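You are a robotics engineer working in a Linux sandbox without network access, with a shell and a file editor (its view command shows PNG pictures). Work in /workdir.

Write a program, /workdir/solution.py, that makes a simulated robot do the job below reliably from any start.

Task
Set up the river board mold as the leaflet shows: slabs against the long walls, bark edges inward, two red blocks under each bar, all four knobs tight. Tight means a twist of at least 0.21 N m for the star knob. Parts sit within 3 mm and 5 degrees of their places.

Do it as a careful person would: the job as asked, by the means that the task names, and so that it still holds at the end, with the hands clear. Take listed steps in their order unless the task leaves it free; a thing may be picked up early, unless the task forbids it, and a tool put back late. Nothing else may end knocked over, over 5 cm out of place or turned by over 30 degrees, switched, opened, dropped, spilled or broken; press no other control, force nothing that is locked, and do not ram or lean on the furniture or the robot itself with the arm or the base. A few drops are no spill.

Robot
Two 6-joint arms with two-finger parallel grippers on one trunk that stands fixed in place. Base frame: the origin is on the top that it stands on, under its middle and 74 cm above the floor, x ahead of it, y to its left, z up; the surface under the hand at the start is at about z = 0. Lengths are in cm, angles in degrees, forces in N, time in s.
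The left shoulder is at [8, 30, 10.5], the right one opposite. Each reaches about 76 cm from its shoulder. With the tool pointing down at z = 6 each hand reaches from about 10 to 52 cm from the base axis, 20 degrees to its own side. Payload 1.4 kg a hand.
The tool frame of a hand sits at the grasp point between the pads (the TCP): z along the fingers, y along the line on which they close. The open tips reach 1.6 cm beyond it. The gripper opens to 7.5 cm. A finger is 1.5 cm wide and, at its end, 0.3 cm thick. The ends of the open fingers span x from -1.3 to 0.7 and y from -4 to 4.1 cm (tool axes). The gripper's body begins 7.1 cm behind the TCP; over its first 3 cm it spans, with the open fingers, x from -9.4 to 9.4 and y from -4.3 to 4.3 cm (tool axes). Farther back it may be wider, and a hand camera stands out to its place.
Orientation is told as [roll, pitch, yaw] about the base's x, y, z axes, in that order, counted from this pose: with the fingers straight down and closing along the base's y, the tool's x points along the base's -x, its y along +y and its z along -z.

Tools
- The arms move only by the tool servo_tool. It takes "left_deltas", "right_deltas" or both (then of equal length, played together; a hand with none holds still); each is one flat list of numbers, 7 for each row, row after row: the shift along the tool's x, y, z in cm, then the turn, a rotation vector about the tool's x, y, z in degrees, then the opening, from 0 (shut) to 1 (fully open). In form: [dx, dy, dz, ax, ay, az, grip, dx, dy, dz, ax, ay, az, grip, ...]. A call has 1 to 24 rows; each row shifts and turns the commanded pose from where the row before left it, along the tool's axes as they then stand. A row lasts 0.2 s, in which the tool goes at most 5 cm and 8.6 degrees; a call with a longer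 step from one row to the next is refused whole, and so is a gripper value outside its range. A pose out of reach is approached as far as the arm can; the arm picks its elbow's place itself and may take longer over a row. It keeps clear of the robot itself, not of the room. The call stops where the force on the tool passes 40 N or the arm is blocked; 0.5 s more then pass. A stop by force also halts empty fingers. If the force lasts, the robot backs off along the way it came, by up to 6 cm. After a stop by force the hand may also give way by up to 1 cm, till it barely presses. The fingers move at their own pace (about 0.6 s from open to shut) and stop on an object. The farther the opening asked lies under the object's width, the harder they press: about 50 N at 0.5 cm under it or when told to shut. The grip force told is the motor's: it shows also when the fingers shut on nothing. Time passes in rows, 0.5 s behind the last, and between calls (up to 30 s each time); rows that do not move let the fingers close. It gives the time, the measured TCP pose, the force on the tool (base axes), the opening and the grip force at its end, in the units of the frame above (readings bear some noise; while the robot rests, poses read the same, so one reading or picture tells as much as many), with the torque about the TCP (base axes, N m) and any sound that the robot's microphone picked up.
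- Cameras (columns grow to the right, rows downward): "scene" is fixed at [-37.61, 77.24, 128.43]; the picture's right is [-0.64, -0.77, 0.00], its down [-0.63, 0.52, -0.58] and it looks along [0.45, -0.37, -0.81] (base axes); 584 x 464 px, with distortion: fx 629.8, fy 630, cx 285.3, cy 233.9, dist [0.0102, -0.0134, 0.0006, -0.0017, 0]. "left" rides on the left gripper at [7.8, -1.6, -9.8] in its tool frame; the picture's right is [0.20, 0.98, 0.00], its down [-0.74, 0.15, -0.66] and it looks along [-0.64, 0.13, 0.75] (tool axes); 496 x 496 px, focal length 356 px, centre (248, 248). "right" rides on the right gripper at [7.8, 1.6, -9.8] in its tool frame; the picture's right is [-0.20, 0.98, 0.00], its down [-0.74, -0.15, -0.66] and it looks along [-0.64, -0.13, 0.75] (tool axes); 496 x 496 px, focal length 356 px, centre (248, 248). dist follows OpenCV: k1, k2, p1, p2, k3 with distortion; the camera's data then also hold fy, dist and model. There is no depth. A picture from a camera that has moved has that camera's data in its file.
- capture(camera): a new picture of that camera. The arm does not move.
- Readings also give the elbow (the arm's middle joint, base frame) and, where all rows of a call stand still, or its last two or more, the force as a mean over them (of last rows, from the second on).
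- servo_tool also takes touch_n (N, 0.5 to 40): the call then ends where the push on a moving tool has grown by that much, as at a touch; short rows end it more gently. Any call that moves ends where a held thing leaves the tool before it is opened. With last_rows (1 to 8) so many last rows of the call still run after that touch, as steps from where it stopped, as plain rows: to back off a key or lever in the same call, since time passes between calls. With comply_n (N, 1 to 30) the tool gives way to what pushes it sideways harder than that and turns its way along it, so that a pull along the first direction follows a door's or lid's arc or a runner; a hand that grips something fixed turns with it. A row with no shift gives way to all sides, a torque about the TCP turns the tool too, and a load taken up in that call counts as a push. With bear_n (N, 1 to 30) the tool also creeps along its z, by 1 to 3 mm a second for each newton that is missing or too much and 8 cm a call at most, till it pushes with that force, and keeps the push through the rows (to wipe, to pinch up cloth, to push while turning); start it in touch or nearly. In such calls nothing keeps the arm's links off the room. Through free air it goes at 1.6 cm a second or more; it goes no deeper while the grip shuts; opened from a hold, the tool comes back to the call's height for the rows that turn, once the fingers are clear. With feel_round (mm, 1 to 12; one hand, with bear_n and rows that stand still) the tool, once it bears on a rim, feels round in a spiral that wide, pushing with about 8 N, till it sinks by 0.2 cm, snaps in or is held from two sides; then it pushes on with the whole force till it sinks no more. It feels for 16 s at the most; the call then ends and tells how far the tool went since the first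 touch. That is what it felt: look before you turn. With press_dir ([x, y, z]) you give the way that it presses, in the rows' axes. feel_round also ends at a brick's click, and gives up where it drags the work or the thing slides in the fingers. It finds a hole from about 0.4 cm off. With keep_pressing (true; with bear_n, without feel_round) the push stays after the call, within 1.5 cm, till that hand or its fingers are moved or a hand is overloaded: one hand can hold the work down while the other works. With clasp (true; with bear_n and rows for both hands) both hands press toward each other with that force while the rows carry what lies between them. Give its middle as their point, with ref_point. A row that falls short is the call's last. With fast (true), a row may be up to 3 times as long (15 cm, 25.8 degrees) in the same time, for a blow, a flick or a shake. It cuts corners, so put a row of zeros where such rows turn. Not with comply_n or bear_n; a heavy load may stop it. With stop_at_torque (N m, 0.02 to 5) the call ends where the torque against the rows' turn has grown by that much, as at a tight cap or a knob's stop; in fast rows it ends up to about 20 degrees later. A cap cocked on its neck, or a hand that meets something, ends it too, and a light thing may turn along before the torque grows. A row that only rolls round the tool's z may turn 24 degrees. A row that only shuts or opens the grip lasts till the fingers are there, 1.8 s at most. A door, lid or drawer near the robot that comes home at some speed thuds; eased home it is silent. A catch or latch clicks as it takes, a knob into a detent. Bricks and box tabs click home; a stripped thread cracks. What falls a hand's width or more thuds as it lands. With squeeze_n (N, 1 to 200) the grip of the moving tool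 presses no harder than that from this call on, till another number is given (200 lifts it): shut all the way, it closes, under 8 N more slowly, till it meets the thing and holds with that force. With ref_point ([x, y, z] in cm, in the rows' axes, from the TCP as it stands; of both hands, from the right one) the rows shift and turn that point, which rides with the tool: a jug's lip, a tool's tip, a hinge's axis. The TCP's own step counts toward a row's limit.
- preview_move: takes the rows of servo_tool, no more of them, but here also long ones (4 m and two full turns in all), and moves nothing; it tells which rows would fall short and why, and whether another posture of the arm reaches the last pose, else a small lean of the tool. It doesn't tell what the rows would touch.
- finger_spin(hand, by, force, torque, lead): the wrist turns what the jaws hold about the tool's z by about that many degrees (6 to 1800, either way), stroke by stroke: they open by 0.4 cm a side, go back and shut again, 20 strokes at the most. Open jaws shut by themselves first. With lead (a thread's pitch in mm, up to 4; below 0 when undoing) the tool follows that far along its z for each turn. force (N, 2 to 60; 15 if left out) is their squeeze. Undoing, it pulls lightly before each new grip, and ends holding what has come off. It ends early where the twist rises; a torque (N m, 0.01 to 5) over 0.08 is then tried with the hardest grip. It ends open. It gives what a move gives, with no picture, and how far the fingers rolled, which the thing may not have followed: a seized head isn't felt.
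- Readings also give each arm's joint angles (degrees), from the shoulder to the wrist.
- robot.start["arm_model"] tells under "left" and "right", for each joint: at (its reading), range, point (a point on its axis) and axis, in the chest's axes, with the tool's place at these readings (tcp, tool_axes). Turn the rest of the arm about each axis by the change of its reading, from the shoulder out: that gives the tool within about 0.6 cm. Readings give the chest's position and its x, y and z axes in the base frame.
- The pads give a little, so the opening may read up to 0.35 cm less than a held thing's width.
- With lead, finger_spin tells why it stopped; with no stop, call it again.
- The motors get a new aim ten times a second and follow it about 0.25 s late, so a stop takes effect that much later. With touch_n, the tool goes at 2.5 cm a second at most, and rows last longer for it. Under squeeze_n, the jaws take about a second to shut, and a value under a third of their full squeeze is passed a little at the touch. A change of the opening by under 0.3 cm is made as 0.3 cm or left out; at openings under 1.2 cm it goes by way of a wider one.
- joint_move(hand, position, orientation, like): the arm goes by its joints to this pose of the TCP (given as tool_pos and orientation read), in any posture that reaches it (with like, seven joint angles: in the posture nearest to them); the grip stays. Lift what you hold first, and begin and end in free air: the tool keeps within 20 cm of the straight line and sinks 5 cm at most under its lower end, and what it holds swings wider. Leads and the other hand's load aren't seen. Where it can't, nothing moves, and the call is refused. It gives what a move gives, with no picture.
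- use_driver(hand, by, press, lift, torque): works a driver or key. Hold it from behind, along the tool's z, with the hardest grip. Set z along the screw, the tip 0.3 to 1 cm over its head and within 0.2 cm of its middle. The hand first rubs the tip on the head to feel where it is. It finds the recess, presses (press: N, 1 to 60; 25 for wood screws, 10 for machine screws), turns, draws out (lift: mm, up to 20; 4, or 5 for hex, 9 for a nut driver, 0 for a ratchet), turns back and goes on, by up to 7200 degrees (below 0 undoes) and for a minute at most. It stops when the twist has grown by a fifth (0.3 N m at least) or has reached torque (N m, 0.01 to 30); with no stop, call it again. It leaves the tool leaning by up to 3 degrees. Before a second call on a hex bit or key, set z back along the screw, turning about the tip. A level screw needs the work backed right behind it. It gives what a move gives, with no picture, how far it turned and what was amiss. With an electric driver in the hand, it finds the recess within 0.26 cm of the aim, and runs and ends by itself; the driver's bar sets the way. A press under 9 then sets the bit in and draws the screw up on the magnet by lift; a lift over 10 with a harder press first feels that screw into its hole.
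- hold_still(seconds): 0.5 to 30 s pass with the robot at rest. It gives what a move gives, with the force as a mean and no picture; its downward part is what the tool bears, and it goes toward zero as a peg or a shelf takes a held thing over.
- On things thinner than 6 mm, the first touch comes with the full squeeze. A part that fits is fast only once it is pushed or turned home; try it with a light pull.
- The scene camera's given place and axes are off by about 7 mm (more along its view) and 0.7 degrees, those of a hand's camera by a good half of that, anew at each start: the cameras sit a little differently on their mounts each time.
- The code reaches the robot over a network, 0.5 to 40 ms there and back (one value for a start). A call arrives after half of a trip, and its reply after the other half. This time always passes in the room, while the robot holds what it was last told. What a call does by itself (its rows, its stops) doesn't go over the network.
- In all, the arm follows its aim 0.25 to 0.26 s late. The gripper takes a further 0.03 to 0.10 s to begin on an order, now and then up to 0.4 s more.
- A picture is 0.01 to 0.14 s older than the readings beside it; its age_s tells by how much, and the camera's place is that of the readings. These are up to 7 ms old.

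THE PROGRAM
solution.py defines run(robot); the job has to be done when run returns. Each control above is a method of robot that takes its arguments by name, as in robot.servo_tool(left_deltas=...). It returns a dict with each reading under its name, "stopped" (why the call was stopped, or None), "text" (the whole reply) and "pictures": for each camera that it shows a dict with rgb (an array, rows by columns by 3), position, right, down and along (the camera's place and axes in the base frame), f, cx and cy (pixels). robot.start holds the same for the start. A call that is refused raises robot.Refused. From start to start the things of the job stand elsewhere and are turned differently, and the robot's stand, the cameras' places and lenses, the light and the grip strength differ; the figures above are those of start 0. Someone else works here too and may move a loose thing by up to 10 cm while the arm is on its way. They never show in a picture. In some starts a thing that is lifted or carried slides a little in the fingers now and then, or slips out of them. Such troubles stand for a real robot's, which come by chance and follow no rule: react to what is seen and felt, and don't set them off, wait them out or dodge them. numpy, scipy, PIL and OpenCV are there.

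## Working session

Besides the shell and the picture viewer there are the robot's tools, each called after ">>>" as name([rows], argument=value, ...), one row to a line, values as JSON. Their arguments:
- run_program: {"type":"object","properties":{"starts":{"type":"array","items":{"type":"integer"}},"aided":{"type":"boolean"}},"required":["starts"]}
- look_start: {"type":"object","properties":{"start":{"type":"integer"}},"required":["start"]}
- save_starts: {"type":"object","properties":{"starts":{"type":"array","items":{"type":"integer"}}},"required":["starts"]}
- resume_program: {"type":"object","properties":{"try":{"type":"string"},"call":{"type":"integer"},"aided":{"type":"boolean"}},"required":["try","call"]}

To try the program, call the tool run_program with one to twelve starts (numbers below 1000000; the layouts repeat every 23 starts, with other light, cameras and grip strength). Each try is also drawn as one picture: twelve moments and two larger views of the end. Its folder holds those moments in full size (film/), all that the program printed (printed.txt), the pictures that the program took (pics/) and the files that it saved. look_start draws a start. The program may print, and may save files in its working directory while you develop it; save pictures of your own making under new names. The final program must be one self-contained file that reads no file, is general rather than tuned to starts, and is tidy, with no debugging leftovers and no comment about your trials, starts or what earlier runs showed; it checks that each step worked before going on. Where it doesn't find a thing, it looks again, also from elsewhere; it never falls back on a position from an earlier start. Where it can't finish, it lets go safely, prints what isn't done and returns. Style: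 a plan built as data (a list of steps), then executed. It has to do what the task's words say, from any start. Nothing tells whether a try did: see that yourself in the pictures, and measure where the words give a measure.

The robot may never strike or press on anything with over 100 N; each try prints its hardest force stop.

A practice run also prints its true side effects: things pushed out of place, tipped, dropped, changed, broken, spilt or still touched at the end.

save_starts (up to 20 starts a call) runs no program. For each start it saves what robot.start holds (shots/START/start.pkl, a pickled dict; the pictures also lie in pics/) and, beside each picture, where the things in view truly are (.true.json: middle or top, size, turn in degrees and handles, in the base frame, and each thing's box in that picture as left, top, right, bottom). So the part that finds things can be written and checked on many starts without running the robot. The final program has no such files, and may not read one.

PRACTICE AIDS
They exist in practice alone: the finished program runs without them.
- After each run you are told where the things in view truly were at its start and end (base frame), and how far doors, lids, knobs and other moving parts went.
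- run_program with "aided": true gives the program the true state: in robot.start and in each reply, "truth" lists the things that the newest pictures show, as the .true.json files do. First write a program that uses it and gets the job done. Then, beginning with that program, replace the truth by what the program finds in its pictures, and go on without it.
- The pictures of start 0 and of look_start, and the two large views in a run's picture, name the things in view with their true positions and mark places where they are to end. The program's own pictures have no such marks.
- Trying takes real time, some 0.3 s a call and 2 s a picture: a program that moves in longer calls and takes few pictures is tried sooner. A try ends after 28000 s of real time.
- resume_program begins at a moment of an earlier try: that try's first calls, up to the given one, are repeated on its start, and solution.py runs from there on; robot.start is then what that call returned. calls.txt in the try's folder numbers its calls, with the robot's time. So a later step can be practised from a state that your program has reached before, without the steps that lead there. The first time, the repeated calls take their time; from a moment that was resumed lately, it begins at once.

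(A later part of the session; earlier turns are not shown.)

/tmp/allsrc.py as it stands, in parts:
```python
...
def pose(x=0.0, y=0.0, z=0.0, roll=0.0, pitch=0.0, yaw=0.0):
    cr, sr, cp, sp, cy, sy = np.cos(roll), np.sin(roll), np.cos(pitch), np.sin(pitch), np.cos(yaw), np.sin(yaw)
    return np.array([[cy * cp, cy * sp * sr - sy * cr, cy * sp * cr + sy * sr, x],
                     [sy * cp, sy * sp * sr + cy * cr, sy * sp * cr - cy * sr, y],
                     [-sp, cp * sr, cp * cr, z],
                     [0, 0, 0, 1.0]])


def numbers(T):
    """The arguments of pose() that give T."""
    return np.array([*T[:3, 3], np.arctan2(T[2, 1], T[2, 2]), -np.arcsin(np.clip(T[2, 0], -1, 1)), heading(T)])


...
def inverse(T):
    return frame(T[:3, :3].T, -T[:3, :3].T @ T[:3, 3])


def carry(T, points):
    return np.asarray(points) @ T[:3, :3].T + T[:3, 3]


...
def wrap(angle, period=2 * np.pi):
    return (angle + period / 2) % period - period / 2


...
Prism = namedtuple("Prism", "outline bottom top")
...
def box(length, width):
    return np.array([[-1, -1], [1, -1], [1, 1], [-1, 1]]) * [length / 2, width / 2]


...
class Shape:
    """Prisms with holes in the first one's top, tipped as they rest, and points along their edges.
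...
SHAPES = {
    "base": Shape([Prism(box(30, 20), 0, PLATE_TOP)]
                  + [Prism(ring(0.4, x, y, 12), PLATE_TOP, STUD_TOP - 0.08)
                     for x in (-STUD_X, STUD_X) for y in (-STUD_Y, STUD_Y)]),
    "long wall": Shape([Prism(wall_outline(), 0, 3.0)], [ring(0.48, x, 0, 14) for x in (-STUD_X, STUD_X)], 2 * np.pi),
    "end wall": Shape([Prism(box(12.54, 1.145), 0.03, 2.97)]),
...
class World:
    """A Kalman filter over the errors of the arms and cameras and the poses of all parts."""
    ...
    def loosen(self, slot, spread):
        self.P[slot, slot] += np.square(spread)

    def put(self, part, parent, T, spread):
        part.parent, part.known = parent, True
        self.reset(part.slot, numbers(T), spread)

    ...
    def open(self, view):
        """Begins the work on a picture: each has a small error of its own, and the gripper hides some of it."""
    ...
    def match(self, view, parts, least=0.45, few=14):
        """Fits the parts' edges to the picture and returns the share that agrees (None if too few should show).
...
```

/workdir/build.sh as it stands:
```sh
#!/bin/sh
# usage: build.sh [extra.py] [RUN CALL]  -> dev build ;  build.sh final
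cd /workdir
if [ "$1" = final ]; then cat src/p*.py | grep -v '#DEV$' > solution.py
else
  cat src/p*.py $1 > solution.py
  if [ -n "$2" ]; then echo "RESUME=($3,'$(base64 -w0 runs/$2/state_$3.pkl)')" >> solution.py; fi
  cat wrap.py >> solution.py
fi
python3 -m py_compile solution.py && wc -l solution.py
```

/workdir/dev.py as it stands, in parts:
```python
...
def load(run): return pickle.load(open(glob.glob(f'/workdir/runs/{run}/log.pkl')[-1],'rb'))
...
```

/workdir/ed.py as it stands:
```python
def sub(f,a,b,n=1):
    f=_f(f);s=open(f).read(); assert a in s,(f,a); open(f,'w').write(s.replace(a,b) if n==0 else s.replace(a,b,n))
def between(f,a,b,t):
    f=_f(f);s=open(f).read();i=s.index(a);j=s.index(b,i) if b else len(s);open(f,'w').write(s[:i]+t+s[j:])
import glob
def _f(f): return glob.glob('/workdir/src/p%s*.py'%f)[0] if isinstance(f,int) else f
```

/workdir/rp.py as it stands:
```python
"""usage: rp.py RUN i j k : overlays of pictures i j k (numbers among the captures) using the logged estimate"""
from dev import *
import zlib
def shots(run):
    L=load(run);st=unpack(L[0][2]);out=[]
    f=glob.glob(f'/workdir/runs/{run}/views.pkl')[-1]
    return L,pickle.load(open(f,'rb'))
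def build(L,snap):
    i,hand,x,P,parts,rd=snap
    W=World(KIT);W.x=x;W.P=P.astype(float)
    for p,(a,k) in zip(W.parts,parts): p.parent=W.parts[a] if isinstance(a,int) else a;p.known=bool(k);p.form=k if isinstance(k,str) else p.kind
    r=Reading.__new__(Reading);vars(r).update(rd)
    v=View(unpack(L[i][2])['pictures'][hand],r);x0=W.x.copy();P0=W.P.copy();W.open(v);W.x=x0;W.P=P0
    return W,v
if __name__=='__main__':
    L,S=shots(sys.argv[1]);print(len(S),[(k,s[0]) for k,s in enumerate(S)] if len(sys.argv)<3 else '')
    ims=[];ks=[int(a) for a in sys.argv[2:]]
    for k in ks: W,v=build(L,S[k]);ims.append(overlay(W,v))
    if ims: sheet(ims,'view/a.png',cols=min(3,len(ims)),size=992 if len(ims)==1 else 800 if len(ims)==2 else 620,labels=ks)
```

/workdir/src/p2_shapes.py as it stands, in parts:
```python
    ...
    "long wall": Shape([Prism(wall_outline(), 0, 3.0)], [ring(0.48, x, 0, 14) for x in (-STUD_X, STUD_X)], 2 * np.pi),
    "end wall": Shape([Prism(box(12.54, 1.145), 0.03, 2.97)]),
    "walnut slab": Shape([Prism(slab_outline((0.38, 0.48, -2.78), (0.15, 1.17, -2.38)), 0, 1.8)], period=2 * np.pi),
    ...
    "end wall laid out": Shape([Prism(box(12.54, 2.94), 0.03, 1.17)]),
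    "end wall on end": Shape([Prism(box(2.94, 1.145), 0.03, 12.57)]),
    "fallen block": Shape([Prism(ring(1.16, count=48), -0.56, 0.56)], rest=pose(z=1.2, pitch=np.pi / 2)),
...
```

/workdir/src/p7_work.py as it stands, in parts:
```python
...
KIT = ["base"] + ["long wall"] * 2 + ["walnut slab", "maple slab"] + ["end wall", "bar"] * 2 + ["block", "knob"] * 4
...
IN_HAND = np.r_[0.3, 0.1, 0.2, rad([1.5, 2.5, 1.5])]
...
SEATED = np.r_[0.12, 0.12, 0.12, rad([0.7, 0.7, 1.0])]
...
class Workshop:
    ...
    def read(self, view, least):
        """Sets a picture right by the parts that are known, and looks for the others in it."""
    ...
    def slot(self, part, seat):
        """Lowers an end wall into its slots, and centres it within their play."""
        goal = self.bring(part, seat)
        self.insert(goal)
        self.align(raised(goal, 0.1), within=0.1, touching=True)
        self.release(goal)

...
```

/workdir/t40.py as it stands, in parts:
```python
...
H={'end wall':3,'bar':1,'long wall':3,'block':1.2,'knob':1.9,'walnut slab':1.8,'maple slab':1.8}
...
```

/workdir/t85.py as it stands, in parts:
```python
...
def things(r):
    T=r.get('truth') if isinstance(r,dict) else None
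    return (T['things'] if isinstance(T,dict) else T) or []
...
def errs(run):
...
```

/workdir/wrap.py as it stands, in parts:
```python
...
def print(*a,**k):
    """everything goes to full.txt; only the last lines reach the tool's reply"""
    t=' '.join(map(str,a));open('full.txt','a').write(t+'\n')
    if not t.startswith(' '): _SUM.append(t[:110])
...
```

```bash
cd /workdir; cat > t92.py <<'E'
import sys,re;args=sys.argv[1:];sys.argv=['x']
exec(open('t85.py').read().split('ALL={}')[0])
import rp
FR={}
for f in sorted(glob.glob('runs/04[2-7]_*')):
    try: o=errs(f[5:])
    except Exception as e: continue
    if o: FR.setdefault(int(f.split('start')[1])%23,[]).append(numbers(o[0])[[0,1,5]])
FR={k:np.array(v)[0]+np.mean([(a-v[0])*[1,1,0]+[0,0,wrap(a[2]-v[0][2])] for a in v],0) for k,v in FR.items()}
pickle.dump(FR,open('frames.pkl','wb'))
for pat in args:
  D=[]
  for f in sorted(glob.glob('runs/'+pat)):
    k=int(f.split('start')[1])%23
    if k not in FR: continue
    B=pose(FR[k][0],FR[k][1],yaw=FR[k][2]);L,S=rp.shots(f[5:]);W=World(KIT)
    for i,p in enumerate(W.parts):
        if p.kind!='end wall': continue
        js=[j for j in range(1,len(S)) if S[j-1][4][i][0]=='left' and S[j][4][i][0]==0]
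        if not js: continue
        s=S[js[-1]];Tw=pose(*s[2][W.base.slot])@pose(*s[2][p.slot])
        c=[t for t in things(L[s[0]][2]) if 'end wall' in t['name'] and np.linalg.norm(t['centre'][:2]-Tw[:2,3])<2]
        if not c: continue
        d=carry(inverse(B),c[0]['centre']);d=B[:2,:2]@(d[:2]-[11.5*np.sign(d[0]),0]);e=10*Tw[:2,:2].T@d
        h=S[js[-1]-1][2][p.slot];flip=-1 if abs(wrap(h[5]))>1.5 else 1
        D.append([*e*flip,np.degrees(h[4])*flip])
  D=np.array(D);print(pat,len(D),D.mean(0),D.std(0),np.sort(np.linalg.norm(D[:,:2],axis=1))[-5:])
  lean=np.abs(D[:,2])>6;print('  upright',D[~lean].mean(0),D[~lean].std(0),(~lean).sum(),'leaning',D[lean].mean(0),D[lean].std(0))
E
python3 t92.py '04[257]_*' '052_*'
```

```text
04[257]_* 46 [ 0.15 -0.18  4.7 ] [1.55 0.8  7.96] [2.69 2.73 2.82 3.04 3.07]
  upright [-0.42 -0.24 -0.01] [1.34 0.81 1.11] 29 leaning [ 1.13 -0.07 12.75] [1.4  0.76 8.18]
052_* 16 [ 1.08 -0.07  7.94] [ 0.84  0.54 11.24] [1.98 2.   2.22 2.23 2.28]
  upright [ 0.9  -0.13 -0.31] [0.92 0.4  0.5 ] 7 leaning [ 1.23 -0.03 14.35] [ 0.75  0.62 11.42]
```

```bash
cd /workdir; cat > t93.py <<'E'
import sys,re;sys.argv=['x']
exec(open('t85.py').read().split('ALL={}')[0])
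import rp
FR=pickle.load(open('frames.pkl','rb'));C=[]
for f in sorted(glob.glob('runs/052_*')+glob.glob('runs/047_*')):
    k=int(f.split('start')[1])%23
    if k not in FR: continue
    B=pose(FR[k][0],FR[k][1],yaw=FR[k][2]);L,S=rp.shots(f[5:]);W=World(KIT)
    for i,p in enumerate(W.parts):
        if p.kind!='end wall': continue
        js=[j for j in range(1,len(S)) if S[j-1][4][i][0]=='left' and S[j][4][i][0]==0]
        if not js: continue
        s=S[js[-1]];Tw=pose(*s[2][W.base.slot])@pose(*s[2][p.slot])
        c=[t for t in things(L[s[0]][2]) if 'end wall' in t['name'] and np.linalg.norm(t['centre'][:2]-Tw[:2,3])<2]
        if not c: continue
        d=carry(inverse(B),c[0]['centre']);d=B[:2,:2]@d[:2];d=pose(*s[2][W.base.slot])[:2,:2].T@d
        h=S[js[-1]-1][2][p.slot];flip=-1 if abs(wrap(h[5]))>1.5 else 1
        W2,v=rp.build(L,s)
        # the last picture with the wall in the hand, in run 052 at the bottom of the slot
        W3,v3=rp.build(L,S[js[-1]-1]) if '052' in f else (None,None)
        C.append((W2,v,i,d,flip,W3,v3))
print(len(C))
for ln,wd,top in [(12.54,1.145,2.97),(12.54,1.16,2.97),(12.54,1.18,2.97),(12.6,1.16,2.97),(12.54,1.16,3.0),(12.6,1.18,3.0),(12.6,1.2,3.0)]:
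    sh=Shape([Prism(box(ln,wd),0.03,top)]);rp.SHAPES['end wall']=sh;SHAPES['end wall']=sh;E=[];H=[]
    for W,v,i,d,flip,W3,v3 in C:
        p=W.parts[i];assert p.shape is sh
        x,P=W.x.copy(),W.P.copy();yaw=x[p.slot[5]]
        W.put(p,W.base,pose(d[0],d[1],2.2,yaw=yaw),SEATED*1.5);sc=W.match(v,[p],0.3)
        T=inverse(pose(d[0],d[1],2.2,yaw=yaw))@pose(*W.x[p.slot]);E.append([*(10*T[:3,3]*[flip,flip,1]),sc or 0]);W.x,W.P=x,P
        if W3:
            p=W3.parts[i];x,P=W3.x.copy(),W3.P.copy();W3.loosen(p.slot,IN_HAND);sc=W3.match(v3,[p],0.3)
            T=inverse(pose(*x[p.slot]))@pose(*W3.x[p.slot]);H.append([*(10*T[:3,3]*[flip,flip,1]),sc or 0]);W3.x,W3.P=x,P
    E=np.array(E);print(ln,wd,top,'seated',np.median(E,0),E.std(0),'| held',np.median(H,0),np.std(H,0))
E
python3 t93.py
```

```text
38
12.54 1.145 2.97 seated [-0.63 -0.15  1.32  0.97] [0.9  0.48 0.55 0.04] | held [0.17 0.05 0.09 0.99] [1.17 0.46 0.71 0.04]
12.54 1.16 2.97 seated [-0.16 -0.07  1.02  0.99] [0.95 0.44 0.41 0.05] | held [ 0.63  0.19 -0.57  1.  ] [1.26 0.45 0.83 0.03]
12.54 1.18 2.97 seated [-0.09  0.08  0.16  1.  ] [0.78 0.44 0.51 0.05] | held [ 0.61  0.35 -1.42  0.99] [0.83 0.44 0.78 0.05]
12.6 1.16 2.97 seated [-0.53 -0.08  0.92  0.99] [0.93 0.45 0.42 0.05] | held [ 0.92  0.2  -0.63  1.  ] [1.13 0.44 0.73 0.05]
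12.54 1.16 3.0 seated [-0.63 -0.08  0.75  0.99] [0.93 0.45 0.43 0.05] | held [ 0.3   0.17 -0.79  1.  ] [0.99 0.41 0.71 0.04]
12.6 1.18 3.0 seated [-0.33  0.08 -0.06  0.99] [0.86 0.45 0.59 0.04] | held [ 0.62  0.35 -1.63  1.  ] [0.99 0.44 0.77 0.04]
12.6 1.2 3.0 seated [ 0.01  0.21 -0.66  1.  ] [0.74 0.48 0.68 0.04] | held [ 0.27  0.51 -2.31  1.  ] [0.89 0.47 1.07 0.03]
```

```bash
cd /workdir; python3 - <<'E'
from ed import *
sub(2,'box(12.54, 1.145)','box(12.54, 1.18)')
sub(2,'box(2.94, 1.145)','box(2.94, 1.18)')
E
grep -n "\[pic\|INSPECT\|Trouble" runs/052_start104/full.txt | grep -B2 "INSPECT\|Trouble" | cut -c1-90
```

```text
57:    [pic 28]
72:    [pic 29]
76: INSPECT long wall [-0.03 -0.36  0.51] [0.03 0.49 0.54] ('true', array([-0.22,  0.01,  
--
111:    [pic 36]
121:    [pic 37]
124: INSPECT long wall [0.28 0.71 0.13] [0.28 0.76 0.13] ('true', array([0.76, 1.02, 0.  ]
--
166:    [pic 43]
186:    [pic 44]
190:Trouble with the end wall: the end wall does not show in the fingers
--
448:    [pic 89]
455:    [pic 90]
460: INSPECT end wall [-5.7   0.48  6.28] [5.7  0.83 7.24] ('true', array([-0.02,  1.02,  
--
534:    [pic 98]
539:    [pic 99]
544: INSPECT end wall [-0.68 -0.24  1.77] [0.69 1.08 2.51] ('true', array([ 0.01, -0.02,  
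```

```bash
cd /workdir && ./build.sh final && wc -l solution.py && diff <(cat final_v1.py) solution.py; awk 'length>124' solution.py | head; python3 -c "import ast;ast.parse(open('solution.py').read())"
```

```text
1832 solution.py
1832 solution.py
235c235
<     "end wall": Shape([Prism(box(12.54, 1.145), 0.03, 2.97)]),
---
>     "end wall": Shape([Prism(box(12.54, 1.18), 0.03, 2.97)]),
244c244
<     "end wall on end": Shape([Prism(box(2.94, 1.145), 0.03, 12.57)]),
---
>     "end wall on end": Shape([Prism(box(2.94, 1.18), 0.03, 12.57)]),
1599c1599
<         """Lowers a wall or a bar onto its seat."""
---
>         """Lowers a long wall or a bar over its studs."""
1603a1604,1610
>     def slot(self, part, seat):
>         """Lowers an end wall into its slots, and centres it within their play."""
>         goal = self.bring(part, seat)
>         self.insert(goal)
>         self.align(raised(goal, 0.1), within=0.1, touching=True)
>         self.release(goal)
> 
1782c1789
<     Step("end walls in the slots", ["end wall"], END_WALL_SEATS, Workshop.fit, Workshop.check),
---
>     Step("end walls in the slots", ["end wall"], END_WALL_SEATS, Workshop.slot, Workshop.check),
```

>>> run_program(starts=[211,212,213,214,216,217,218,219,220,221,222,223])

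```text
start 211: the program ran to its end; ended at 1789 s after 1140 calls; force stops 0; side effects: none; picture: runs/053_start211/film.png
truly, at the start (base frame, cm): mold base middle [32.5, 30.9, 3.8], turned -94.0 degrees; long white wall middle [38.0, 51.0, 1.5], turned -3.0 degrees; clamp bar middle [32.3, 61.7, 0.5], turned -91.0 degrees; long white wall middle [36.0, 56.7, 1.5], turned -3.0 degrees; yellow end wall middle [45.5, 74.4, 1.5], turned 156.0 degrees; clamp bar middle [39.1, -4.3, 0.5], turned -88.0 degrees; dark walnut slab middle [38.3, 10.7, 0.9], turned 179.0 degrees; pale maple slab middle [44.3, 2.9, 0.9], turned -3.0 degrees; red block middle [25.9, -1.6, 0.6], turned -117.0 degrees; red block middle [26.8, -13.9, 0.6], turned -79.0 degrees; red block middle [32.1, -13.0, 0.6], turned -64.0 degrees; red block middle [42.7, -11.7, 0.6], turned -31.0 degrees; star knob middle [32.1, 78.7, 1.0], turned -167.0 degrees; star knob middle [26.2, 82.9, 1.0], turned -138.0 degrees; star knob middle [19.4, -20.9, 1.0], turned 154.0 degrees; star knob middle [39.9, -21.0, 1.0], turned 7.0 degrees
truly, at the end (base frame, cm): mold base middle [32.5, 30.9, 3.8], turned -94.0 degrees; long white wall middle [25.5, 31.4, 3.7], turned 86.0 degrees; yellow end wall middle [33.2, 42.4, 3.7], turned 86.0 degrees; clamp bar middle [33.0, 36.9, 5.7], turned -94.0 degrees; long white wall middle [39.6, 30.4, 3.7], turned -94.0 degrees; yellow end wall middle [31.7, 19.5, 3.7], turned 86.0 degrees; clamp bar middle [32.0, 24.9, 5.7], turned -95.0 degrees; dark walnut slab middle [36.2, 30.7, 3.1], turned -94.0 degrees; pale maple slab middle [28.9, 31.3, 3.1], turned 86.0 degrees; red block middle [29.0, 37.3, 4.6], turned -122.0 degrees; red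 block middle [28.2, 25.3, 4.6], turned -84.0 degrees; red block middle [35.9, 24.7, 4.6], turned -33.0 degrees; star knob middle [39.9, 36.4, 7.1], turned -152.0 degrees; star knob middle [39.0, 24.4, 7.1], turned -101.0 degrees; star knob middle [26.0, 37.4, 7.1], turned -134.0 degrees; star knob middle [25.1, 25.5, 7.1], turned 8.0 degrees
Trouble with the block: the block is off its place
Trouble with the block: the block is off its place
Trouble with the block: the block is off its place
The mold is set up.

start 212: the program ran to its end; ended at 1671 s after 1086 calls; force stops 0; side effects: none; picture: runs/053_start212/film.png
truly, at the start (base frame, cm): mold base middle [33.3, 30.9, 3.8], turned -88.0 degrees; long white wall middle [22.1, 49.8, 1.5], turned 3.0 degrees; yellow end wall middle [24.3, 69.4, 1.5], turned -85.0 degrees; clamp bar middle [32.1, 64.1, 0.5], turned -81.0 degrees; long white wall middle [33.9, 57.1, 1.5], turned -5.0 degrees; yellow end wall middle [43.7, 78.0, 1.5], turned 10.0 degrees; clamp bar middle [39.7, -6.4, 0.5], turned -90.0 degrees; dark walnut slab middle [33.1, 8.9, 0.9], turned -173.0 degrees; pale maple slab middle [29.1, 1.0, 0.9], turned -176.0 degrees; red block middle [14.0, -10.6, 0.6], turned -78.0 degrees; red block middle [28.7, -13.1, 0.6], turned 52.0 degrees; red block middle [33.3, -15.5, 0.6], turned 13.0 degrees; red block middle [39.8, -19.2, 0.6], turned -4.0 degrees; star knob middle [23.4, 81.5, 1.0], turned 48.0 degrees; star knob middle [30.8, 75.5, 1.0], turned 0.0 degrees; star knob middle [7.6, -10.9, 1.0], turned -120.0 degrees
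truly, at the end (base frame, cm): mold base middle [33.3, 30.9, 3.8], turned -88.0 degrees; long white wall middle [40.4, 31.1, 3.7], turned -88.0 degrees; yellow end wall middle [33.6, 19.4, 3.7], turned -88.0 degrees; clamp bar middle [33.0, 36.9, 5.7], turned -88.0 degrees; long white wall middle [26.2, 30.7, 3.7], turned 92.0 degrees; yellow end wall middle [32.8, 42.5, 3.7], turned -88.0 degrees; clamp bar middle [33.6, 25.0, 5.7], turned -88.0 degrees; dark walnut slab middle [36.9, 31.0, 3.1], turned -88.0 degrees; pale maple slab middle [29.6, 30.9, 3.1], turned 92.0 degrees; red block middle [29.6, 24.7, 4.6], turned -76.0 degrees; red block middle [29.2, 36.7, 4.6], turned -156.0 degrees; red block middle [37.4, 25.1, 4.6], turned 16.0 degrees; star knob middle [26.5, 24.7, 7.1], turned 73.0 degrees; star knob middle [40.5, 25.2, 7.1], turned 81.0 degrees; star knob middle [40.1, 37.2, 7.1], turned -17.0 degrees; star knob middle [26.1, 36.7, 7.1], turned -127.0 degrees
The mold is set up.

start 213: the program ran to its end; ended at 1805 s after 1125 calls; force stops 0; side effects: none; picture: runs/053_start213/film.png
truly, at the start (base frame, cm): mold base middle [28.8, 30.8, 3.8], turned 179.0 degrees; long white wall middle [36.5, 51.0, 1.5], turned -1.0 degrees; yellow end wall middle [17.5, 64.9, 1.5], turned -67.0 degrees; clamp bar middle [36.9, 63.0, 0.5], turned 79.0 degrees; long white wall middle [35.0, 56.5, 1.5], turned 0.0 degrees; yellow end wall middle [43.5, 73.6, 1.5], turned -84.0 degrees; clamp bar middle [35.0, -5.4, 0.5], turned -90.0 degrees; dark walnut slab middle [31.5, 11.4, 0.9], turned 169.0 degrees; pale maple slab middle [38.6, 2.5, 0.9], turned 174.0 degrees; red block middle [10.4, -11.2, 0.6], turned 24.0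 degrees; red block middle [33.0, -14.6, 0.6], turned -88.0 degrees; red block middle [23.6, -0.8, 0.6], turned -168.0 degrees; red block middle [52.5, -5.3, 0.6], turned -71.0 degrees; star knob middle [32.4, 69.4, 1.0], turned 162.0 degrees; star knob middle [20.4, -9.2, 1.0], turned -7.0 degrees; star knob middle [26.8, -15.6, 1.0], turned 123.0 degrees
truly, at the end (base frame, cm): mold base middle [28.8, 30.9, 3.8], turned 179.0 degrees; long white wall middle [28.9, 37.9, 3.7], turned -1.0 degrees; yellow end wall middle [40.3, 30.8, 3.7], turned -1.0 degrees; clamp bar middle [34.9, 30.7, 5.7], turned -1.0 degrees; long white wall middle [28.8, 23.8, 3.7], turned 179.0 degrees; yellow end wall middle [17.3, 30.9, 3.7], turned 0.0 degrees; clamp bar middle [22.8, 30.8, 5.7], turned -1.0 degrees; dark walnut slab middle [28.9, 27.2, 3.1], turned 179.0 degrees; pale maple slab middle [28.9, 34.5, 3.1], turned -1.0 degrees; red block middle [34.8, 34.7, 4.6], turned -36.0 degrees; red block middle [22.8, 34.7, 4.6], turned -179.0 degrees; red block middle [22.7, 27.0, 4.6], turned 12.0 degrees; red block middle [34.7, 27.0, 4.6], turned 20.0 degrees; star knob middle [34.7, 23.8, 7.1], turned -172.0 degrees; star knob middle [22.9, 37.9, 7.1], turned 92.0 degrees; star knob middle [22.7, 23.9, 7.1], turned -2.0 degrees
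Trouble with the bar: the bar is off its place
The mold is set up.

start 214: the program ran to its end; ended at 1548 s after 946 calls; force stops 0; side effects: none; picture: runs/053_start214/film.png
truly, at the start (base frame, cm): mold base middle [31.4, 33.5, 3.8], turned -15.0 degrees; long white wall middle [32.8, 51.6, 1.5], turned 3.0 degrees; yellow end wall middle [28.3, 69.9, 1.5], turned -91.0 degrees; clamp bar middle [33.1, 62.6, 0.5], turned -89.0 degrees; long white wall middle [33.2, 56.8, 1.5], turned 0.0 degrees; yellow end wall middle [42.9, 73.7, 1.5], turned -111.0 degrees; clamp bar middle [35.0, -4.6, 0.5], turned -92.0 degrees; dark walnut slab middle [38.2, 12.3, 0.9], turned 158.0 degrees; pale maple slab middle [43.5, 1.5, 0.9], turned -5.0 degrees; red block middle [28.2, 1.6, 0.6], turned 49.0 degrees; red block middle [30.3, -15.4, 0.6], turned -51.0 degrees; red block middle [36.9, -10.0, 0.6], turned -77.0 degrees; red block middle [37.9, -15.7, 0.6], turned -33.0 degrees; star knob middle [28.0, 74.7, 1.0], turned -27.0 degrees; star knob middle [18.6, 74.5, 1.0], turned -156.0 degrees; star knob middle [11.1, -11.1, 1.0], turned -162.0 degrees
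truly, at the end (base frame, cm): mold base middle [31.4, 33.5, 3.8], turned -15.0 degrees; long white wall middle [33.2, 40.3, 3.7], turned -15.0 degrees; yellow end wall middle [20.2, 36.4, 3.7], turned -15.0 degrees; clamp bar middle [37.2, 31.8, 5.7], turned -15.0 degrees; long white wall middle [29.5, 26.7, 3.7], turned 165.0 degrees; yellow end wall middle [42.5, 30.5, 3.7], turned 165.0 degrees; clamp bar middle [25.6, 35.0, 5.7], turned -15.0 degrees; dark walnut slab middle [30.6, 29.9, 3.1], turned 165.0 degrees; pale maple slab middle [32.5, 37.0, 3.1], turned -15.0 degrees; red block middle [24.5, 31.2, 4.6], turned 124.0 degrees; red block middle [26.6, 38.8, 4.6], turned 26.0 degrees; star knob middle [23.8, 28.3, 7.1], turned 74.0 degrees; star knob middle [27.4, 41.8, 7.1], turned 109.0 degrees; star knob middle [39.0, 38.7, 7.1], turned -75.0 degrees; star knob middle [35.4, 25.2, 7.1], turned 141.0 degrees; yellow paint jar middle [28.0, -32.0, 5.1], turned -112.0 degrees
The mold is set up.

start 216: the program ran to its end; ended at 1806 s after 1106 calls; force stops 0; side effects: none; picture: runs/053_start216/film.png
truly, at the start (base frame, cm): mold base middle [28.4, 28.2, 3.8], turned 179.0 degrees; long white wall middle [39.8, 44.5, 1.5], turned -4.0 degrees; yellow end wall middle [27.8, 73.0, 1.5], turned 52.0 degrees; clamp bar middle [22.8, 61.0, 0.5], turned -90.0 degrees; long white wall middle [32.3, 52.7, 1.5], turned -3.0 degrees; yellow end wall middle [41.0, 68.6, 1.5], turned -24.0 degrees; clamp bar middle [33.2, -3.5, 0.5], turned -87.0 degrees; dark walnut slab middle [35.1, 12.4, 0.9], turned 175.0 degrees; pale maple slab middle [31.6, 2.7, 0.9], turned 177.0 degrees; red block middle [16.6, -7.2, 0.6],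 turned 161.0 degrees; red block middle [35.6, -11.3, 0.6], turned -80.0 degrees; red block middle [45.9, -0.8, 0.6], turned 118.0 degrees; red block middle [43.9, -17.4, 0.6], turned 62.0 degrees; star knob middle [11.3, 74.2, 1.0], turned -29.0 degrees; star knob middle [20.2, 83.9, 1.0], turned 135.0 degrees; star knob middle [31.2, -18.2, 1.0], turned -102.0 degrees
truly, at the end (base frame, cm): mold base middle [28.4, 28.2, 3.8], turned 179.0 degrees; long white wall middle [28.3, 21.1, 3.7], turned 179.0 degrees; yellow end wall middle [39.9, 28.0, 3.7], turned -1.0 degrees; clamp bar middle [22.4, 28.2, 5.7], turned -1.0 degrees; long white wall middle [28.5, 35.3, 3.7], turned -1.0 degrees; yellow end wall middle [16.8, 28.5, 3.7], turned 179.0 degrees; clamp bar middle [34.4, 28.2, 5.7], turned 179.0 degrees; dark walnut slab middle [28.3, 24.6, 3.1], turned 179.0 degrees; pale maple slab middle [28.5, 31.9, 3.1], turned -1.0 degrees; red block middle [34.4, 32.1, 4.6], turned 70.0 degrees; red block middle [22.3, 24.4, 4.6], turned 128.0 degrees; red block middle [34.3, 24.3, 4.6], turned 152.0 degrees; star knob middle [34.5, 35.1, 7.1], turned 38.0 degrees; star knob middle [34.3, 21.1, 7.1], turned 125.0 degrees; star knob middle [22.5, 35.3, 7.1], turned -28.0 degrees; star knob middle [22.3, 21.3, 7.1], turned -4.0 degrees
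The mold is set up.

start 217: the program ran to its end; ended at 1742 s after 1042 calls; force stops 0; side effects: none; picture: runs/053_start217/film.png
truly, at the start (base frame, cm): mold base middle [32.5, 29.2, 3.8], turned -162.0 degrees; long white wall middle [33.3, 50.1, 1.5], turned 0.0 degrees; yellow end wall middle [12.6, 65.8, 1.5], turned -36.0 degrees; clamp bar middle [32.4, 63.5, 0.5], turned -89.0 degrees; long white wall middle [32.1, 57.3, 1.5], turned 4.0 degrees; yellow end wall middle [37.0, 71.8, 1.5], turned -63.0 degrees; clamp bar middle [43.3, -3.5, 0.5], turned -91.0 degrees; dark walnut slab middle [36.5, 9.2, 0.9], turned 180.0 degrees; pale maple slab middle [35.1, 2.5, 0.9], turned -179.0 degrees; red block middle [19.5, -1.0, 0.6], turned 142.0 degrees; red block middle [25.6, -6.6, 0.6], turned -114.0 degrees; red block middle [37.4, -11.5, 0.6], turned 102.0 degrees; red block middle [47.1, -9.9, 0.6], turned -108.0 degrees; star knob middle [21.3, 73.2, 1.0], turned -96.0 degrees; star knob middle [14.4, 77.7, 1.0], turned 118.0 degrees; star knob middle [22.5, -17.2, 1.0], turned 156.0 degrees
truly, at the end (base frame, cm): mold base middle [32.5, 29.2, 3.8], turned -162.0 degrees; long white wall middle [30.3, 36.0, 3.7], turned 18.0 degrees; yellow end wall middle [43.4, 32.8, 3.7], turned -162.0 degrees; clamp bar middle [38.3, 31.1, 5.7], turned -162.0 degrees; long white wall middle [34.6, 22.5, 3.7], turned -162.0 degrees; yellow end wall middle [21.5, 25.5, 3.7], turned -162.0 degrees; clamp bar middle [26.8, 27.3, 5.7], turned -162.0 degrees; dark walnut slab middle [33.7, 25.8, 3.1], turned -162.0 degrees; pale maple slab middle [31.4, 32.7, 3.1], turned 18.0 degrees; red block middle [25.7, 31.1, 4.6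], turned 69.0 degrees; red block middle [37.0, 34.8, 4.6], turned 174.0 degrees; red block middle [27.9, 23.7, 4.6], turned -30.0 degrees; star knob middle [36.1, 37.7, 7.1], turned -138.0 degrees; star knob middle [40.4, 24.4, 7.1], turned 23.0 degrees; star knob middle [24.7, 34.1, 7.1], turned 26.0 degrees; star knob middle [28.9, 20.7, 7.1], turned 58.0 degrees
The mold is set up.

start 218: the program ran to its end; ended at 1719 s after 1023 calls; force stops 0; side effects: none; picture: runs/053_start218/film.png
truly, at the start (base frame, cm): mold base middle [32.5, 29.3, 3.8], turned -92.0 degrees; long white wall middle [19.7, 50.7, 1.5], turned 174.0 degrees; yellow end wall middle [4.1, 69.4, 1.5], turned -72.0 degrees; clamp bar middle [33.2, 64.6, 0.5], turned -90.0 degrees; long white wall middle [23.4, 56.7, 1.5], turned -2.0 degrees; yellow end wall middle [37.8, 77.0, 1.5], turned -134.0 degrees; clamp bar middle [30.8, -4.0, 0.5], turned -84.0 degrees; dark walnut slab middle [30.0, 9.8, 0.9], turned -180.0 degrees; pale maple slab middle [29.5, 3.4, 0.9], turned 178.0 degrees; red block middle [18.6, -3.5, 0.6], turned -92.0 degrees; red block middle [24.0, -11.1, 0.6], turned 123.0 degrees; red block middle [36.5, -18.7, 0.6], turned 76.0 degrees; red block middle [45.7, -6.9, 0.6], turned -37.0 degrees; star knob middle [16.8, 75.5, 1.0], turned -165.0 degrees; star knob middle [28.8, 78.3, 1.0], turned 178.0 degrees; star knob middle [8.6, -6.0, 1.0], turned 55.0 degrees
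truly, at the end (base frame, cm): mold base middle [32.5, 29.3, 3.8], turned -92.0 degrees; long white wall middle [39.6, 29.0, 3.7], turned -92.0 degrees; yellow end wall middle [32.9, 40.8, 3.7], turned -92.0 degrees; clamp bar middle [32.3, 23.2, 5.7], turned -92.0 degrees; long white wall middle [25.5, 29.5, 3.7], turned 88.0 degrees; yellow end wall middle [32.0, 17.8, 3.7], turned -92.0 degrees; clamp bar middle [32.7, 35.3, 5.7], turned -92.0 degrees; dark walnut slab middle [36.2, 29.2, 3.1], turned -92.0 degrees; pale maple slab middle [28.9, 29.4, 3.1], turned 88.0 degrees; red block middle [28.4, 23.4, 4.6], turned 121.0 degrees; red block middle [36.5, 35.2, 4.6], turned 76.0 degrees; red block middle [36.2, 23.2, 4.6], turned -67.0 degrees; star knob middle [39.7, 35.1, 7.1], turned -90.0 degrees; star knob middle [25.3, 23.5, 7.1], turned -173.0 degrees; star knob middle [39.3, 23.1, 7.1], turned -31.0 degrees; yellow paint jar middle [23.0, -32.0, 5.1], turned -112.0 degrees
The mold is set up.

start 219: the program ran to its end; ended at 2029 s after 1383 calls; force stops 0; side effects: none; picture: runs/053_start219/film.png
truly, at the start (base frame, cm): mold base middle [32.0, 23.3, 3.8], turned -1.0 degrees; long white wall middle [28.3, 41.2, 1.5], turned -3.0 degrees; yellow end wall middle [13.1, 56.6, 1.5], turned -46.0 degrees; clamp bar middle [31.1, 57.5, 0.5], turned -102.0 degrees; long white wall middle [25.3, 46.6, 1.5], turned 0.0 degrees; clamp bar middle [37.4, -7.7, 0.5], turned -87.0 degrees; dark walnut slab middle [42.5, 7.1, 0.9], turned 171.0 degrees; pale maple slab middle [35.0, -2.4, 0.9], turned 180.0 degrees; red block middle [12.1, -14.7, 0.6], turned -106.0 degrees; red block middle [24.3, -16.9, 0.6], turned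 -99.0 degrees; red block middle [45.7, -14.5, 0.6], turned -74.0 degrees; red block middle [50.5, -5.4, 0.6], turned 95.0 degrees; star knob middle [34.1, 72.0, 1.0], turned -11.0 degrees; star knob middle [20.7, -23.5, 1.0], turned -39.0 degrees; green paint jar middle [43.0, -35.0, 5.1], turned -96.0 degrees; yellow paint jar middle [28.0, -37.0, 5.1], turned -112.0 degrees
truly, at the end (base frame, cm): mold base middle [32.0, 23.3, 3.8], turned -1.0 degrees; long white wall middle [32.1, 30.4, 3.7], turned -1.0 degrees; yellow end wall middle [20.5, 23.4, 3.7], turned 179.0 degrees; clamp bar middle [25.9, 23.4, 5.7], turned 179.0 degrees; long white wall middle [31.9, 16.2, 3.7], turned 179.0 degrees; yellow end wall middle [43.6, 23.2, 3.7], turned -1.0 degrees; clamp bar middle [38.0, 23.2, 5.7], turned -1.0 degrees; dark walnut slab middle [31.9, 19.7, 3.1], turned 179.0 degrees; pale maple slab middle [32.1, 27.0, 3.1], turned -1.0 degrees; red block middle [38.0, 27.3, 4.6], turned 163.0 degrees; red block middle [26.0, 27.3, 4.6], turned 140.0 degrees; red block middle [37.9, 19.5, 4.6], turned -165.0 degrees; red block middle [26.0, 19.3, 4.6], turned -43.0 degrees; star knob middle [26.1, 30.4, 7.1], turned -29.0 degrees; star knob middle [25.9, 16.4, 7.1], turned 50.0 degrees; star knob middle [37.9, 16.2, 7.1], turned 66.0 degrees
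Trouble with the block: the block is off its place
Trouble with the block: the right arm was stopped: stopped in row 9 (right hand): the held thing left the tool; the commanded pose is now the measured one
Trouble with the block: the block is off its place
Trouble with the bar: the bar is off its place
The mold is set up.

start 220: the program ran to its end; ended at 1744 s after 1122 calls; force stops 0; side effects: none; picture: runs/053_start220/film.png
truly, at the start (base frame, cm): mold base middle [33.7, 23.1, 3.8], turned -14.0 degrees; long white wall middle [35.0, 40.5, 1.5], turned 0.0 degrees; yellow end wall middle [23.3, 64.6, 1.5], turned 110.0 degrees; clamp bar middle [29.1, 51.4, 0.5], turned -97.0 degrees; long white wall middle [32.1, 45.3, 1.5], turned -2.0 degrees; yellow end wall middle [46.1, 63.7, 1.5], turned -19.0 degrees; clamp bar middle [42.5, -15.1, 0.5], turned 111.0 degrees; dark walnut slab middle [42.1, 2.0, 0.9], turned 169.0 degrees; pale maple slab middle [27.4, -6.7, 0.9], turned 179.0 degrees; red block middle [9.7, -16.6, 0.6], turned 141.0 degrees; red block middle [29.3, -19.8, 0.6], turned -146.0 degrees; star knob middle [22.0, 71.6, 1.0], turned 56.0 degrees; star knob middle [35.5, 57.2, 1.0], turned -172.0 degrees; star knob middle [26.1, -29.3, 1.0], turned -138.0 degrees; star knob middle [36.0, -31.2, 1.0], turned 143.0 degrees; green paint jar middle [43.0, -40.0, 5.1], turned -96.0 degrees
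truly, at the end (base frame, cm): mold base middle [33.7, 23.1, 3.8], turned -14.0 degrees; long white wall middle [32.0, 16.2, 3.7], turned 166.0 degrees; yellow end wall middle [44.9, 20.2, 3.7], turned 165.0 degrees; clamp bar middle [28.0, 24.6, 5.7], turned 166.0 degrees; long white wall middle [35.5, 29.9, 3.7], turned -14.0 degrees; yellow end wall middle [22.5, 25.7, 3.7], turned -14.0 degrees; clamp bar middle [39.6, 21.5, 5.7], turned 166.0 degrees; dark walnut slab middle [34.8, 26.6, 3.1], turned -14.0 degrees; pale maple slab middle [32.7, 19.6, 3.1], turned 166.0 degrees; red block middle [40.5, 25.4, 4.6], turned 37.0 degrees; red block middle [28.9, 28.4, 4.6], turned -82.0 degrees; star knob middle [26.2, 17.7, 7.1], turned -67.0 degrees; star knob middle [29.6, 31.3, 7.1], turned -153.0 degrees; star knob middle [37.8, 14.8, 7.1], turned 125.0 degrees; star knob middle [41.3, 28.4, 7.1], turned 137.0 degrees; yellow paint jar middle [28.0, -42.0, 5.1], turned -112.0 degrees
The mold is set up.

start 221: the program ran to its end; ended at 1597 s after 1045 calls; force stops 0; side effects: none; picture: runs/053_start221/film.png
truly, at the start (base frame, cm): mold base middle [36.0, 35.0, 3.8], turned -2.0 degrees; long white wall middle [28.9, 50.0, 1.5], turned 0.0 degrees; yellow end wall middle [25.2, 69.7, 1.5], turned -93.0 degrees; clamp bar middle [34.5, 63.2, 0.5], turned -84.0 degrees; long white wall middle [36.7, 56.2, 1.5], turned -3.0 degrees; yellow end wall middle [44.6, 76.4, 1.5], turned -54.0 degrees; clamp bar middle [42.4, -3.9, 0.5], turned -80.0 degrees; dark walnut slab middle [35.3, 15.9, 0.9], turned -172.0 degrees; pale maple slab middle [28.8, 3.9, 0.9], turned 0.0 degrees; red block middle [8.4, -1.4, 0.6], turned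 -107.0 degrees; red block middle [20.4, -8.3, 0.6], turned -70.0 degrees; red block middle [26.2, -1.6, 0.6], turned -29.0 degrees; red block middle [31.0, -5.8, 0.6], turned -173.0 degrees; star knob middle [23.3, 77.8, 1.0], turned -150.0 degrees; star knob middle [30.7, 79.4, 1.0], turned -148.0 degrees; star knob middle [8.9, -11.7, 1.0], turned -17.0 degrees
truly, at the end (base frame, cm): mold base middle [36.0, 35.0, 3.8], turned -2.0 degrees; long white wall middle [36.3, 42.1, 3.7], turned -2.0 degrees; yellow end wall middle [47.6, 34.7, 3.7], turned 178.0 degrees; clamp bar middle [30.1, 35.2, 5.7], turned -2.0 degrees; long white wall middle [35.8, 28.0, 3.7], turned 178.0 degrees; yellow end wall middle [24.5, 35.4, 3.7], turned -2.0 degrees; clamp bar middle [42.0, 34.9, 5.7], turned -2.0 degrees; dark walnut slab middle [35.9, 31.4, 3.1], turned 178.0 degrees; pale maple slab middle [36.2, 38.7, 3.1], turned -2.0 degrees; red block middle [42.1, 38.8, 4.6], turned 19.0 degrees; red block middle [30.2, 39.0, 4.6], turned 95.0 degrees; star knob middle [29.8, 28.3, 7.1], turned 79.0 degrees; star knob middle [41.8, 27.8, 7.1], turned -101.0 degrees; star knob middle [30.2, 42.2, 7.1], turned 49.0 degrees; star knob middle [42.2, 41.8, 7.1], turned 40.0 degrees; yellow paint jar middle [28.0, -32.0, 5.1], turned -112.0 degrees
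The mold is set up.

start 222: the program ran to its end; ended at 1919 s after 1156 calls; force stops 0; side effects: none; picture: runs/053_start222/film.png
truly, at the start (base frame, cm): mold base middle [32.2, 24.6, 3.8], turned 173.0 degrees; long white wall middle [35.4, 41.7, 1.5], turned -2.0 degrees; yellow end wall middle [15.8, 49.8, 1.5], turned -165.0 degrees; clamp bar middle [36.6, 54.5, 0.5], turned 92.0 degrees; long white wall middle [35.0, 46.5, 1.5], turned 0.0 degrees; yellow end wall middle [43.5, 59.0, 1.5], turned -90.0 degrees; clamp bar middle [37.6, -13.5, 0.5], turned -84.0 degrees; dark walnut slab middle [34.2, 4.3, 0.9], turned -169.0 degrees; pale maple slab middle [45.6, -5.6, 0.9], turned 176.0 degrees; red block middle [14.3, -24.0, 0.6], turned 143.0 degrees; red block middle [22.2, -10.0, 0.6], turned -80.0 degrees; red block middle [21.4, -21.7, 0.6], turned 19.0 degrees; red block middle [34.7, -19.8, 0.6], turned -116.0 degrees; star knob middle [33.0, 72.3, 1.0], turned 146.0 degrees; star knob middle [32.1, 61.7, 1.0], turned 88.0 degrees; star knob middle [37.2, -28.1, 1.0], turned -103.0 degrees
truly, at the end (base frame, cm): mold base middle [32.2, 24.6, 3.8], turned 174.0 degrees; long white wall middle [33.0, 31.6, 3.7], turned -6.0 degrees; yellow end wall middle [20.8, 25.9, 3.7], turned 174.0 degrees; clamp bar middle [38.2, 23.8, 5.7], turned 173.0 degrees; long white wall middle [31.5, 17.5, 3.7], turned 174.0 degrees; yellow end wall middle [43.7, 23.2, 3.7], turned -6.0 degrees; clamp bar middle [26.3, 25.2, 5.7], turned -6.0 degrees; dark walnut slab middle [31.8, 20.9, 3.1], turned 174.0 degrees; pale maple slab middle [32.8, 28.2, 3.1], turned -6.0 degrees; red block middle [25.8, 21.4, 4.6], turned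 104.0 degrees; red block middle [26.7, 29.0, 4.6], turned -26.0 degrees; star knob middle [25.5, 18.3, 7.1], turned -180.0 degrees; star knob middle [27.0, 32.2, 7.1], turned -101.0 degrees; star knob middle [37.4, 16.9, 7.1], turned -49.0 degrees; yellow paint jar middle [28.0, -42.0, 5.1], turned -112.0 degrees; green paint jar middle [43.0, -40.0, 5.1], turned -96.0 degrees
Trouble with the block: the block is off its place
The mold is set up.

start 223: the program ran to its end; ended at 1788 s after 1169 calls; force stops 0; side effects: none; picture: runs/053_start223/film.png
truly, at the start (base frame, cm): mold base middle [33.9, 32.1, 3.8], turned 19.0 degrees; long white wall middle [34.4, 50.6, 1.5], turned -1.0 degrees; yellow end wall middle [34.1, 71.7, 1.5], turned 85.0 degrees; clamp bar middle [35.0, 62.5, 0.5], turned -90.0 degrees; long white wall middle [33.7, 56.9, 1.5], turned 5.0 degrees; yellow end wall middle [47.0, 75.8, 1.5], turned 175.0 degrees; clamp bar middle [32.3, -4.5, 0.5], turned 75.0 degrees; dark walnut slab middle [33.0, 10.6, 0.9], turned 179.0 degrees; pale maple slab middle [34.6, 3.4, 0.9], turned -177.0 degrees; red block middle [12.1, 4.5, 0.6], turned 17.0 degrees; red block middle [37.1, -15.1, 0.6], turned -102.0 degrees; red block middle [27.9, -12.6, 0.6], turned -68.0 degrees; red block middle [50.4, 1.4, 0.6], turned -111.0 degrees; star knob middle [21.6, 74.8, 1.0], turned -158.0 degrees; star knob middle [30.2, 79.1, 1.0], turned -58.0 degrees; star knob middle [24.8, -17.6, 1.0], turned 97.0 degrees
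truly, at the end (base frame, cm): mold base middle [33.9, 32.2, 3.8], turned 19.0 degrees; long white wall middle [31.6, 38.8, 3.7], turned 19.0 degrees; yellow end wall middle [44.8, 35.9, 3.7], turned 19.0 degrees; clamp bar middle [28.2, 30.1, 5.7], turned -161.0 degrees; long white wall middle [36.2, 25.5, 3.7], turned -161.0 degrees; yellow end wall middle [22.9, 28.5, 3.7], turned 19.0 degrees; clamp bar middle [39.6, 34.2, 5.7], turned 20.0 degrees; dark walnut slab middle [35.1, 28.7, 3.1], turned -161.0 degrees; pale maple slab middle [32.9, 35.6, 3.1], turned 19.0 degrees; red block middle [38.2, 37.9, 4.6], turned 7.0 degrees; red block middle [40.9, 30.4, 4.6], turned -171.0 degrees; red block middle [26.9, 33.9, 4.6], turned -170.0 degrees; red block middle [29.5, 26.5, 4.6], turned 123.0 degrees; star knob middle [37.3, 40.7, 7.1], turned -71.0 degrees; star knob middle [25.9, 36.8, 7.1], turned -20.0 degrees; star knob middle [41.9, 27.5, 7.1], turned -32.0 degrees
Trouble with the block: the block is off its place
The mold is set up.
```

```bash
cd /workdir && cp solution.py final_v2.py && cat t91.py && head -2 end051.txt && ls runs/053_start211 | head -20
```

```text
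"""end errors (mm) from the printed truth: name x y yaw"""
import numpy as np,sys
SE={'b':[(x,y) for x in(-6,6) for y in(-3.9,3.9)],'s':[(0,-3.6),(0,3.6)],'e':[(-11.5,0),(11.5,0)],'w':[(0,-7),(0,7)],'r':[(-6,0),(6,0)],'k':[(x,y) for x in(-6,6) for y in(-7,7)]}
for line in open(sys.argv[1]):
    n,base,*things=[t.split() for t in line.strip().split(';')]
    c=np.array(base[:2],float);a=np.radians(float(base[2]))
    def local(t,c,a): d=np.array(t[1:3],float)-c;return np.array([d[0]*np.cos(a)+d[1]*np.sin(a),-d[0]*np.sin(a)+d[1]*np.cos(a)])
    def near(t): return min(SE[t[0]],key=lambda s:np.linalg.norm(local(t,c,a)-s))
    K=[(near(t),local(t,c,a)-near(t)) for t in things if t[0]=='k']+[((0,0),np.zeros(2))]
    f=np.linalg.lstsq(np.vstack([[[1,0,-s[1]],[0,1,s[0]]] for s,e in K]),np.concatenate([e for s,e in K]),rcond=None)[0]
    c=c+[f[0]*np.cos(a)-f[1]*np.sin(a),f[0]*np.sin(a)+f[1]*np.cos(a)];a+=f[2]
    print(n[0],' | '.join(k+' '+' '.join('%.1f'%(10*np.linalg.norm(local(t,c,a)-near(t))) for t in things if t[0]==k) for k in 'wesbrk'))
200;33.9 32.2 19;w 31.5 38.8;e 44.8 35.8;r 39.6 34.1;w 36.2 25.5;e 23.0 28.3;r 28.3 30.2;s 35.1 28.7;s 32.7 35.6;b 38.2 37.9;b 40.8 30.6;b 26.9 33.9;b 29.5 26.5;k 37.2 40.8;k 41.9 27.5;k 30.5 23.6
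201;32.3 27.4 166;w 34.0 34.3;e 43.6 24.8;r 38.1 25.9;w 30.7 20.5;e 21.1 30.3;r 26.4 28.7;s 33.2 30.9;s 31.4 23.9;b 37.2 22.2;k 28.1 35.6;k 36.5 19.2;k 39.7 32.8;k 24.8 22.0
calls.txt
film
film.png
pics
printed.txt
solution.py
```

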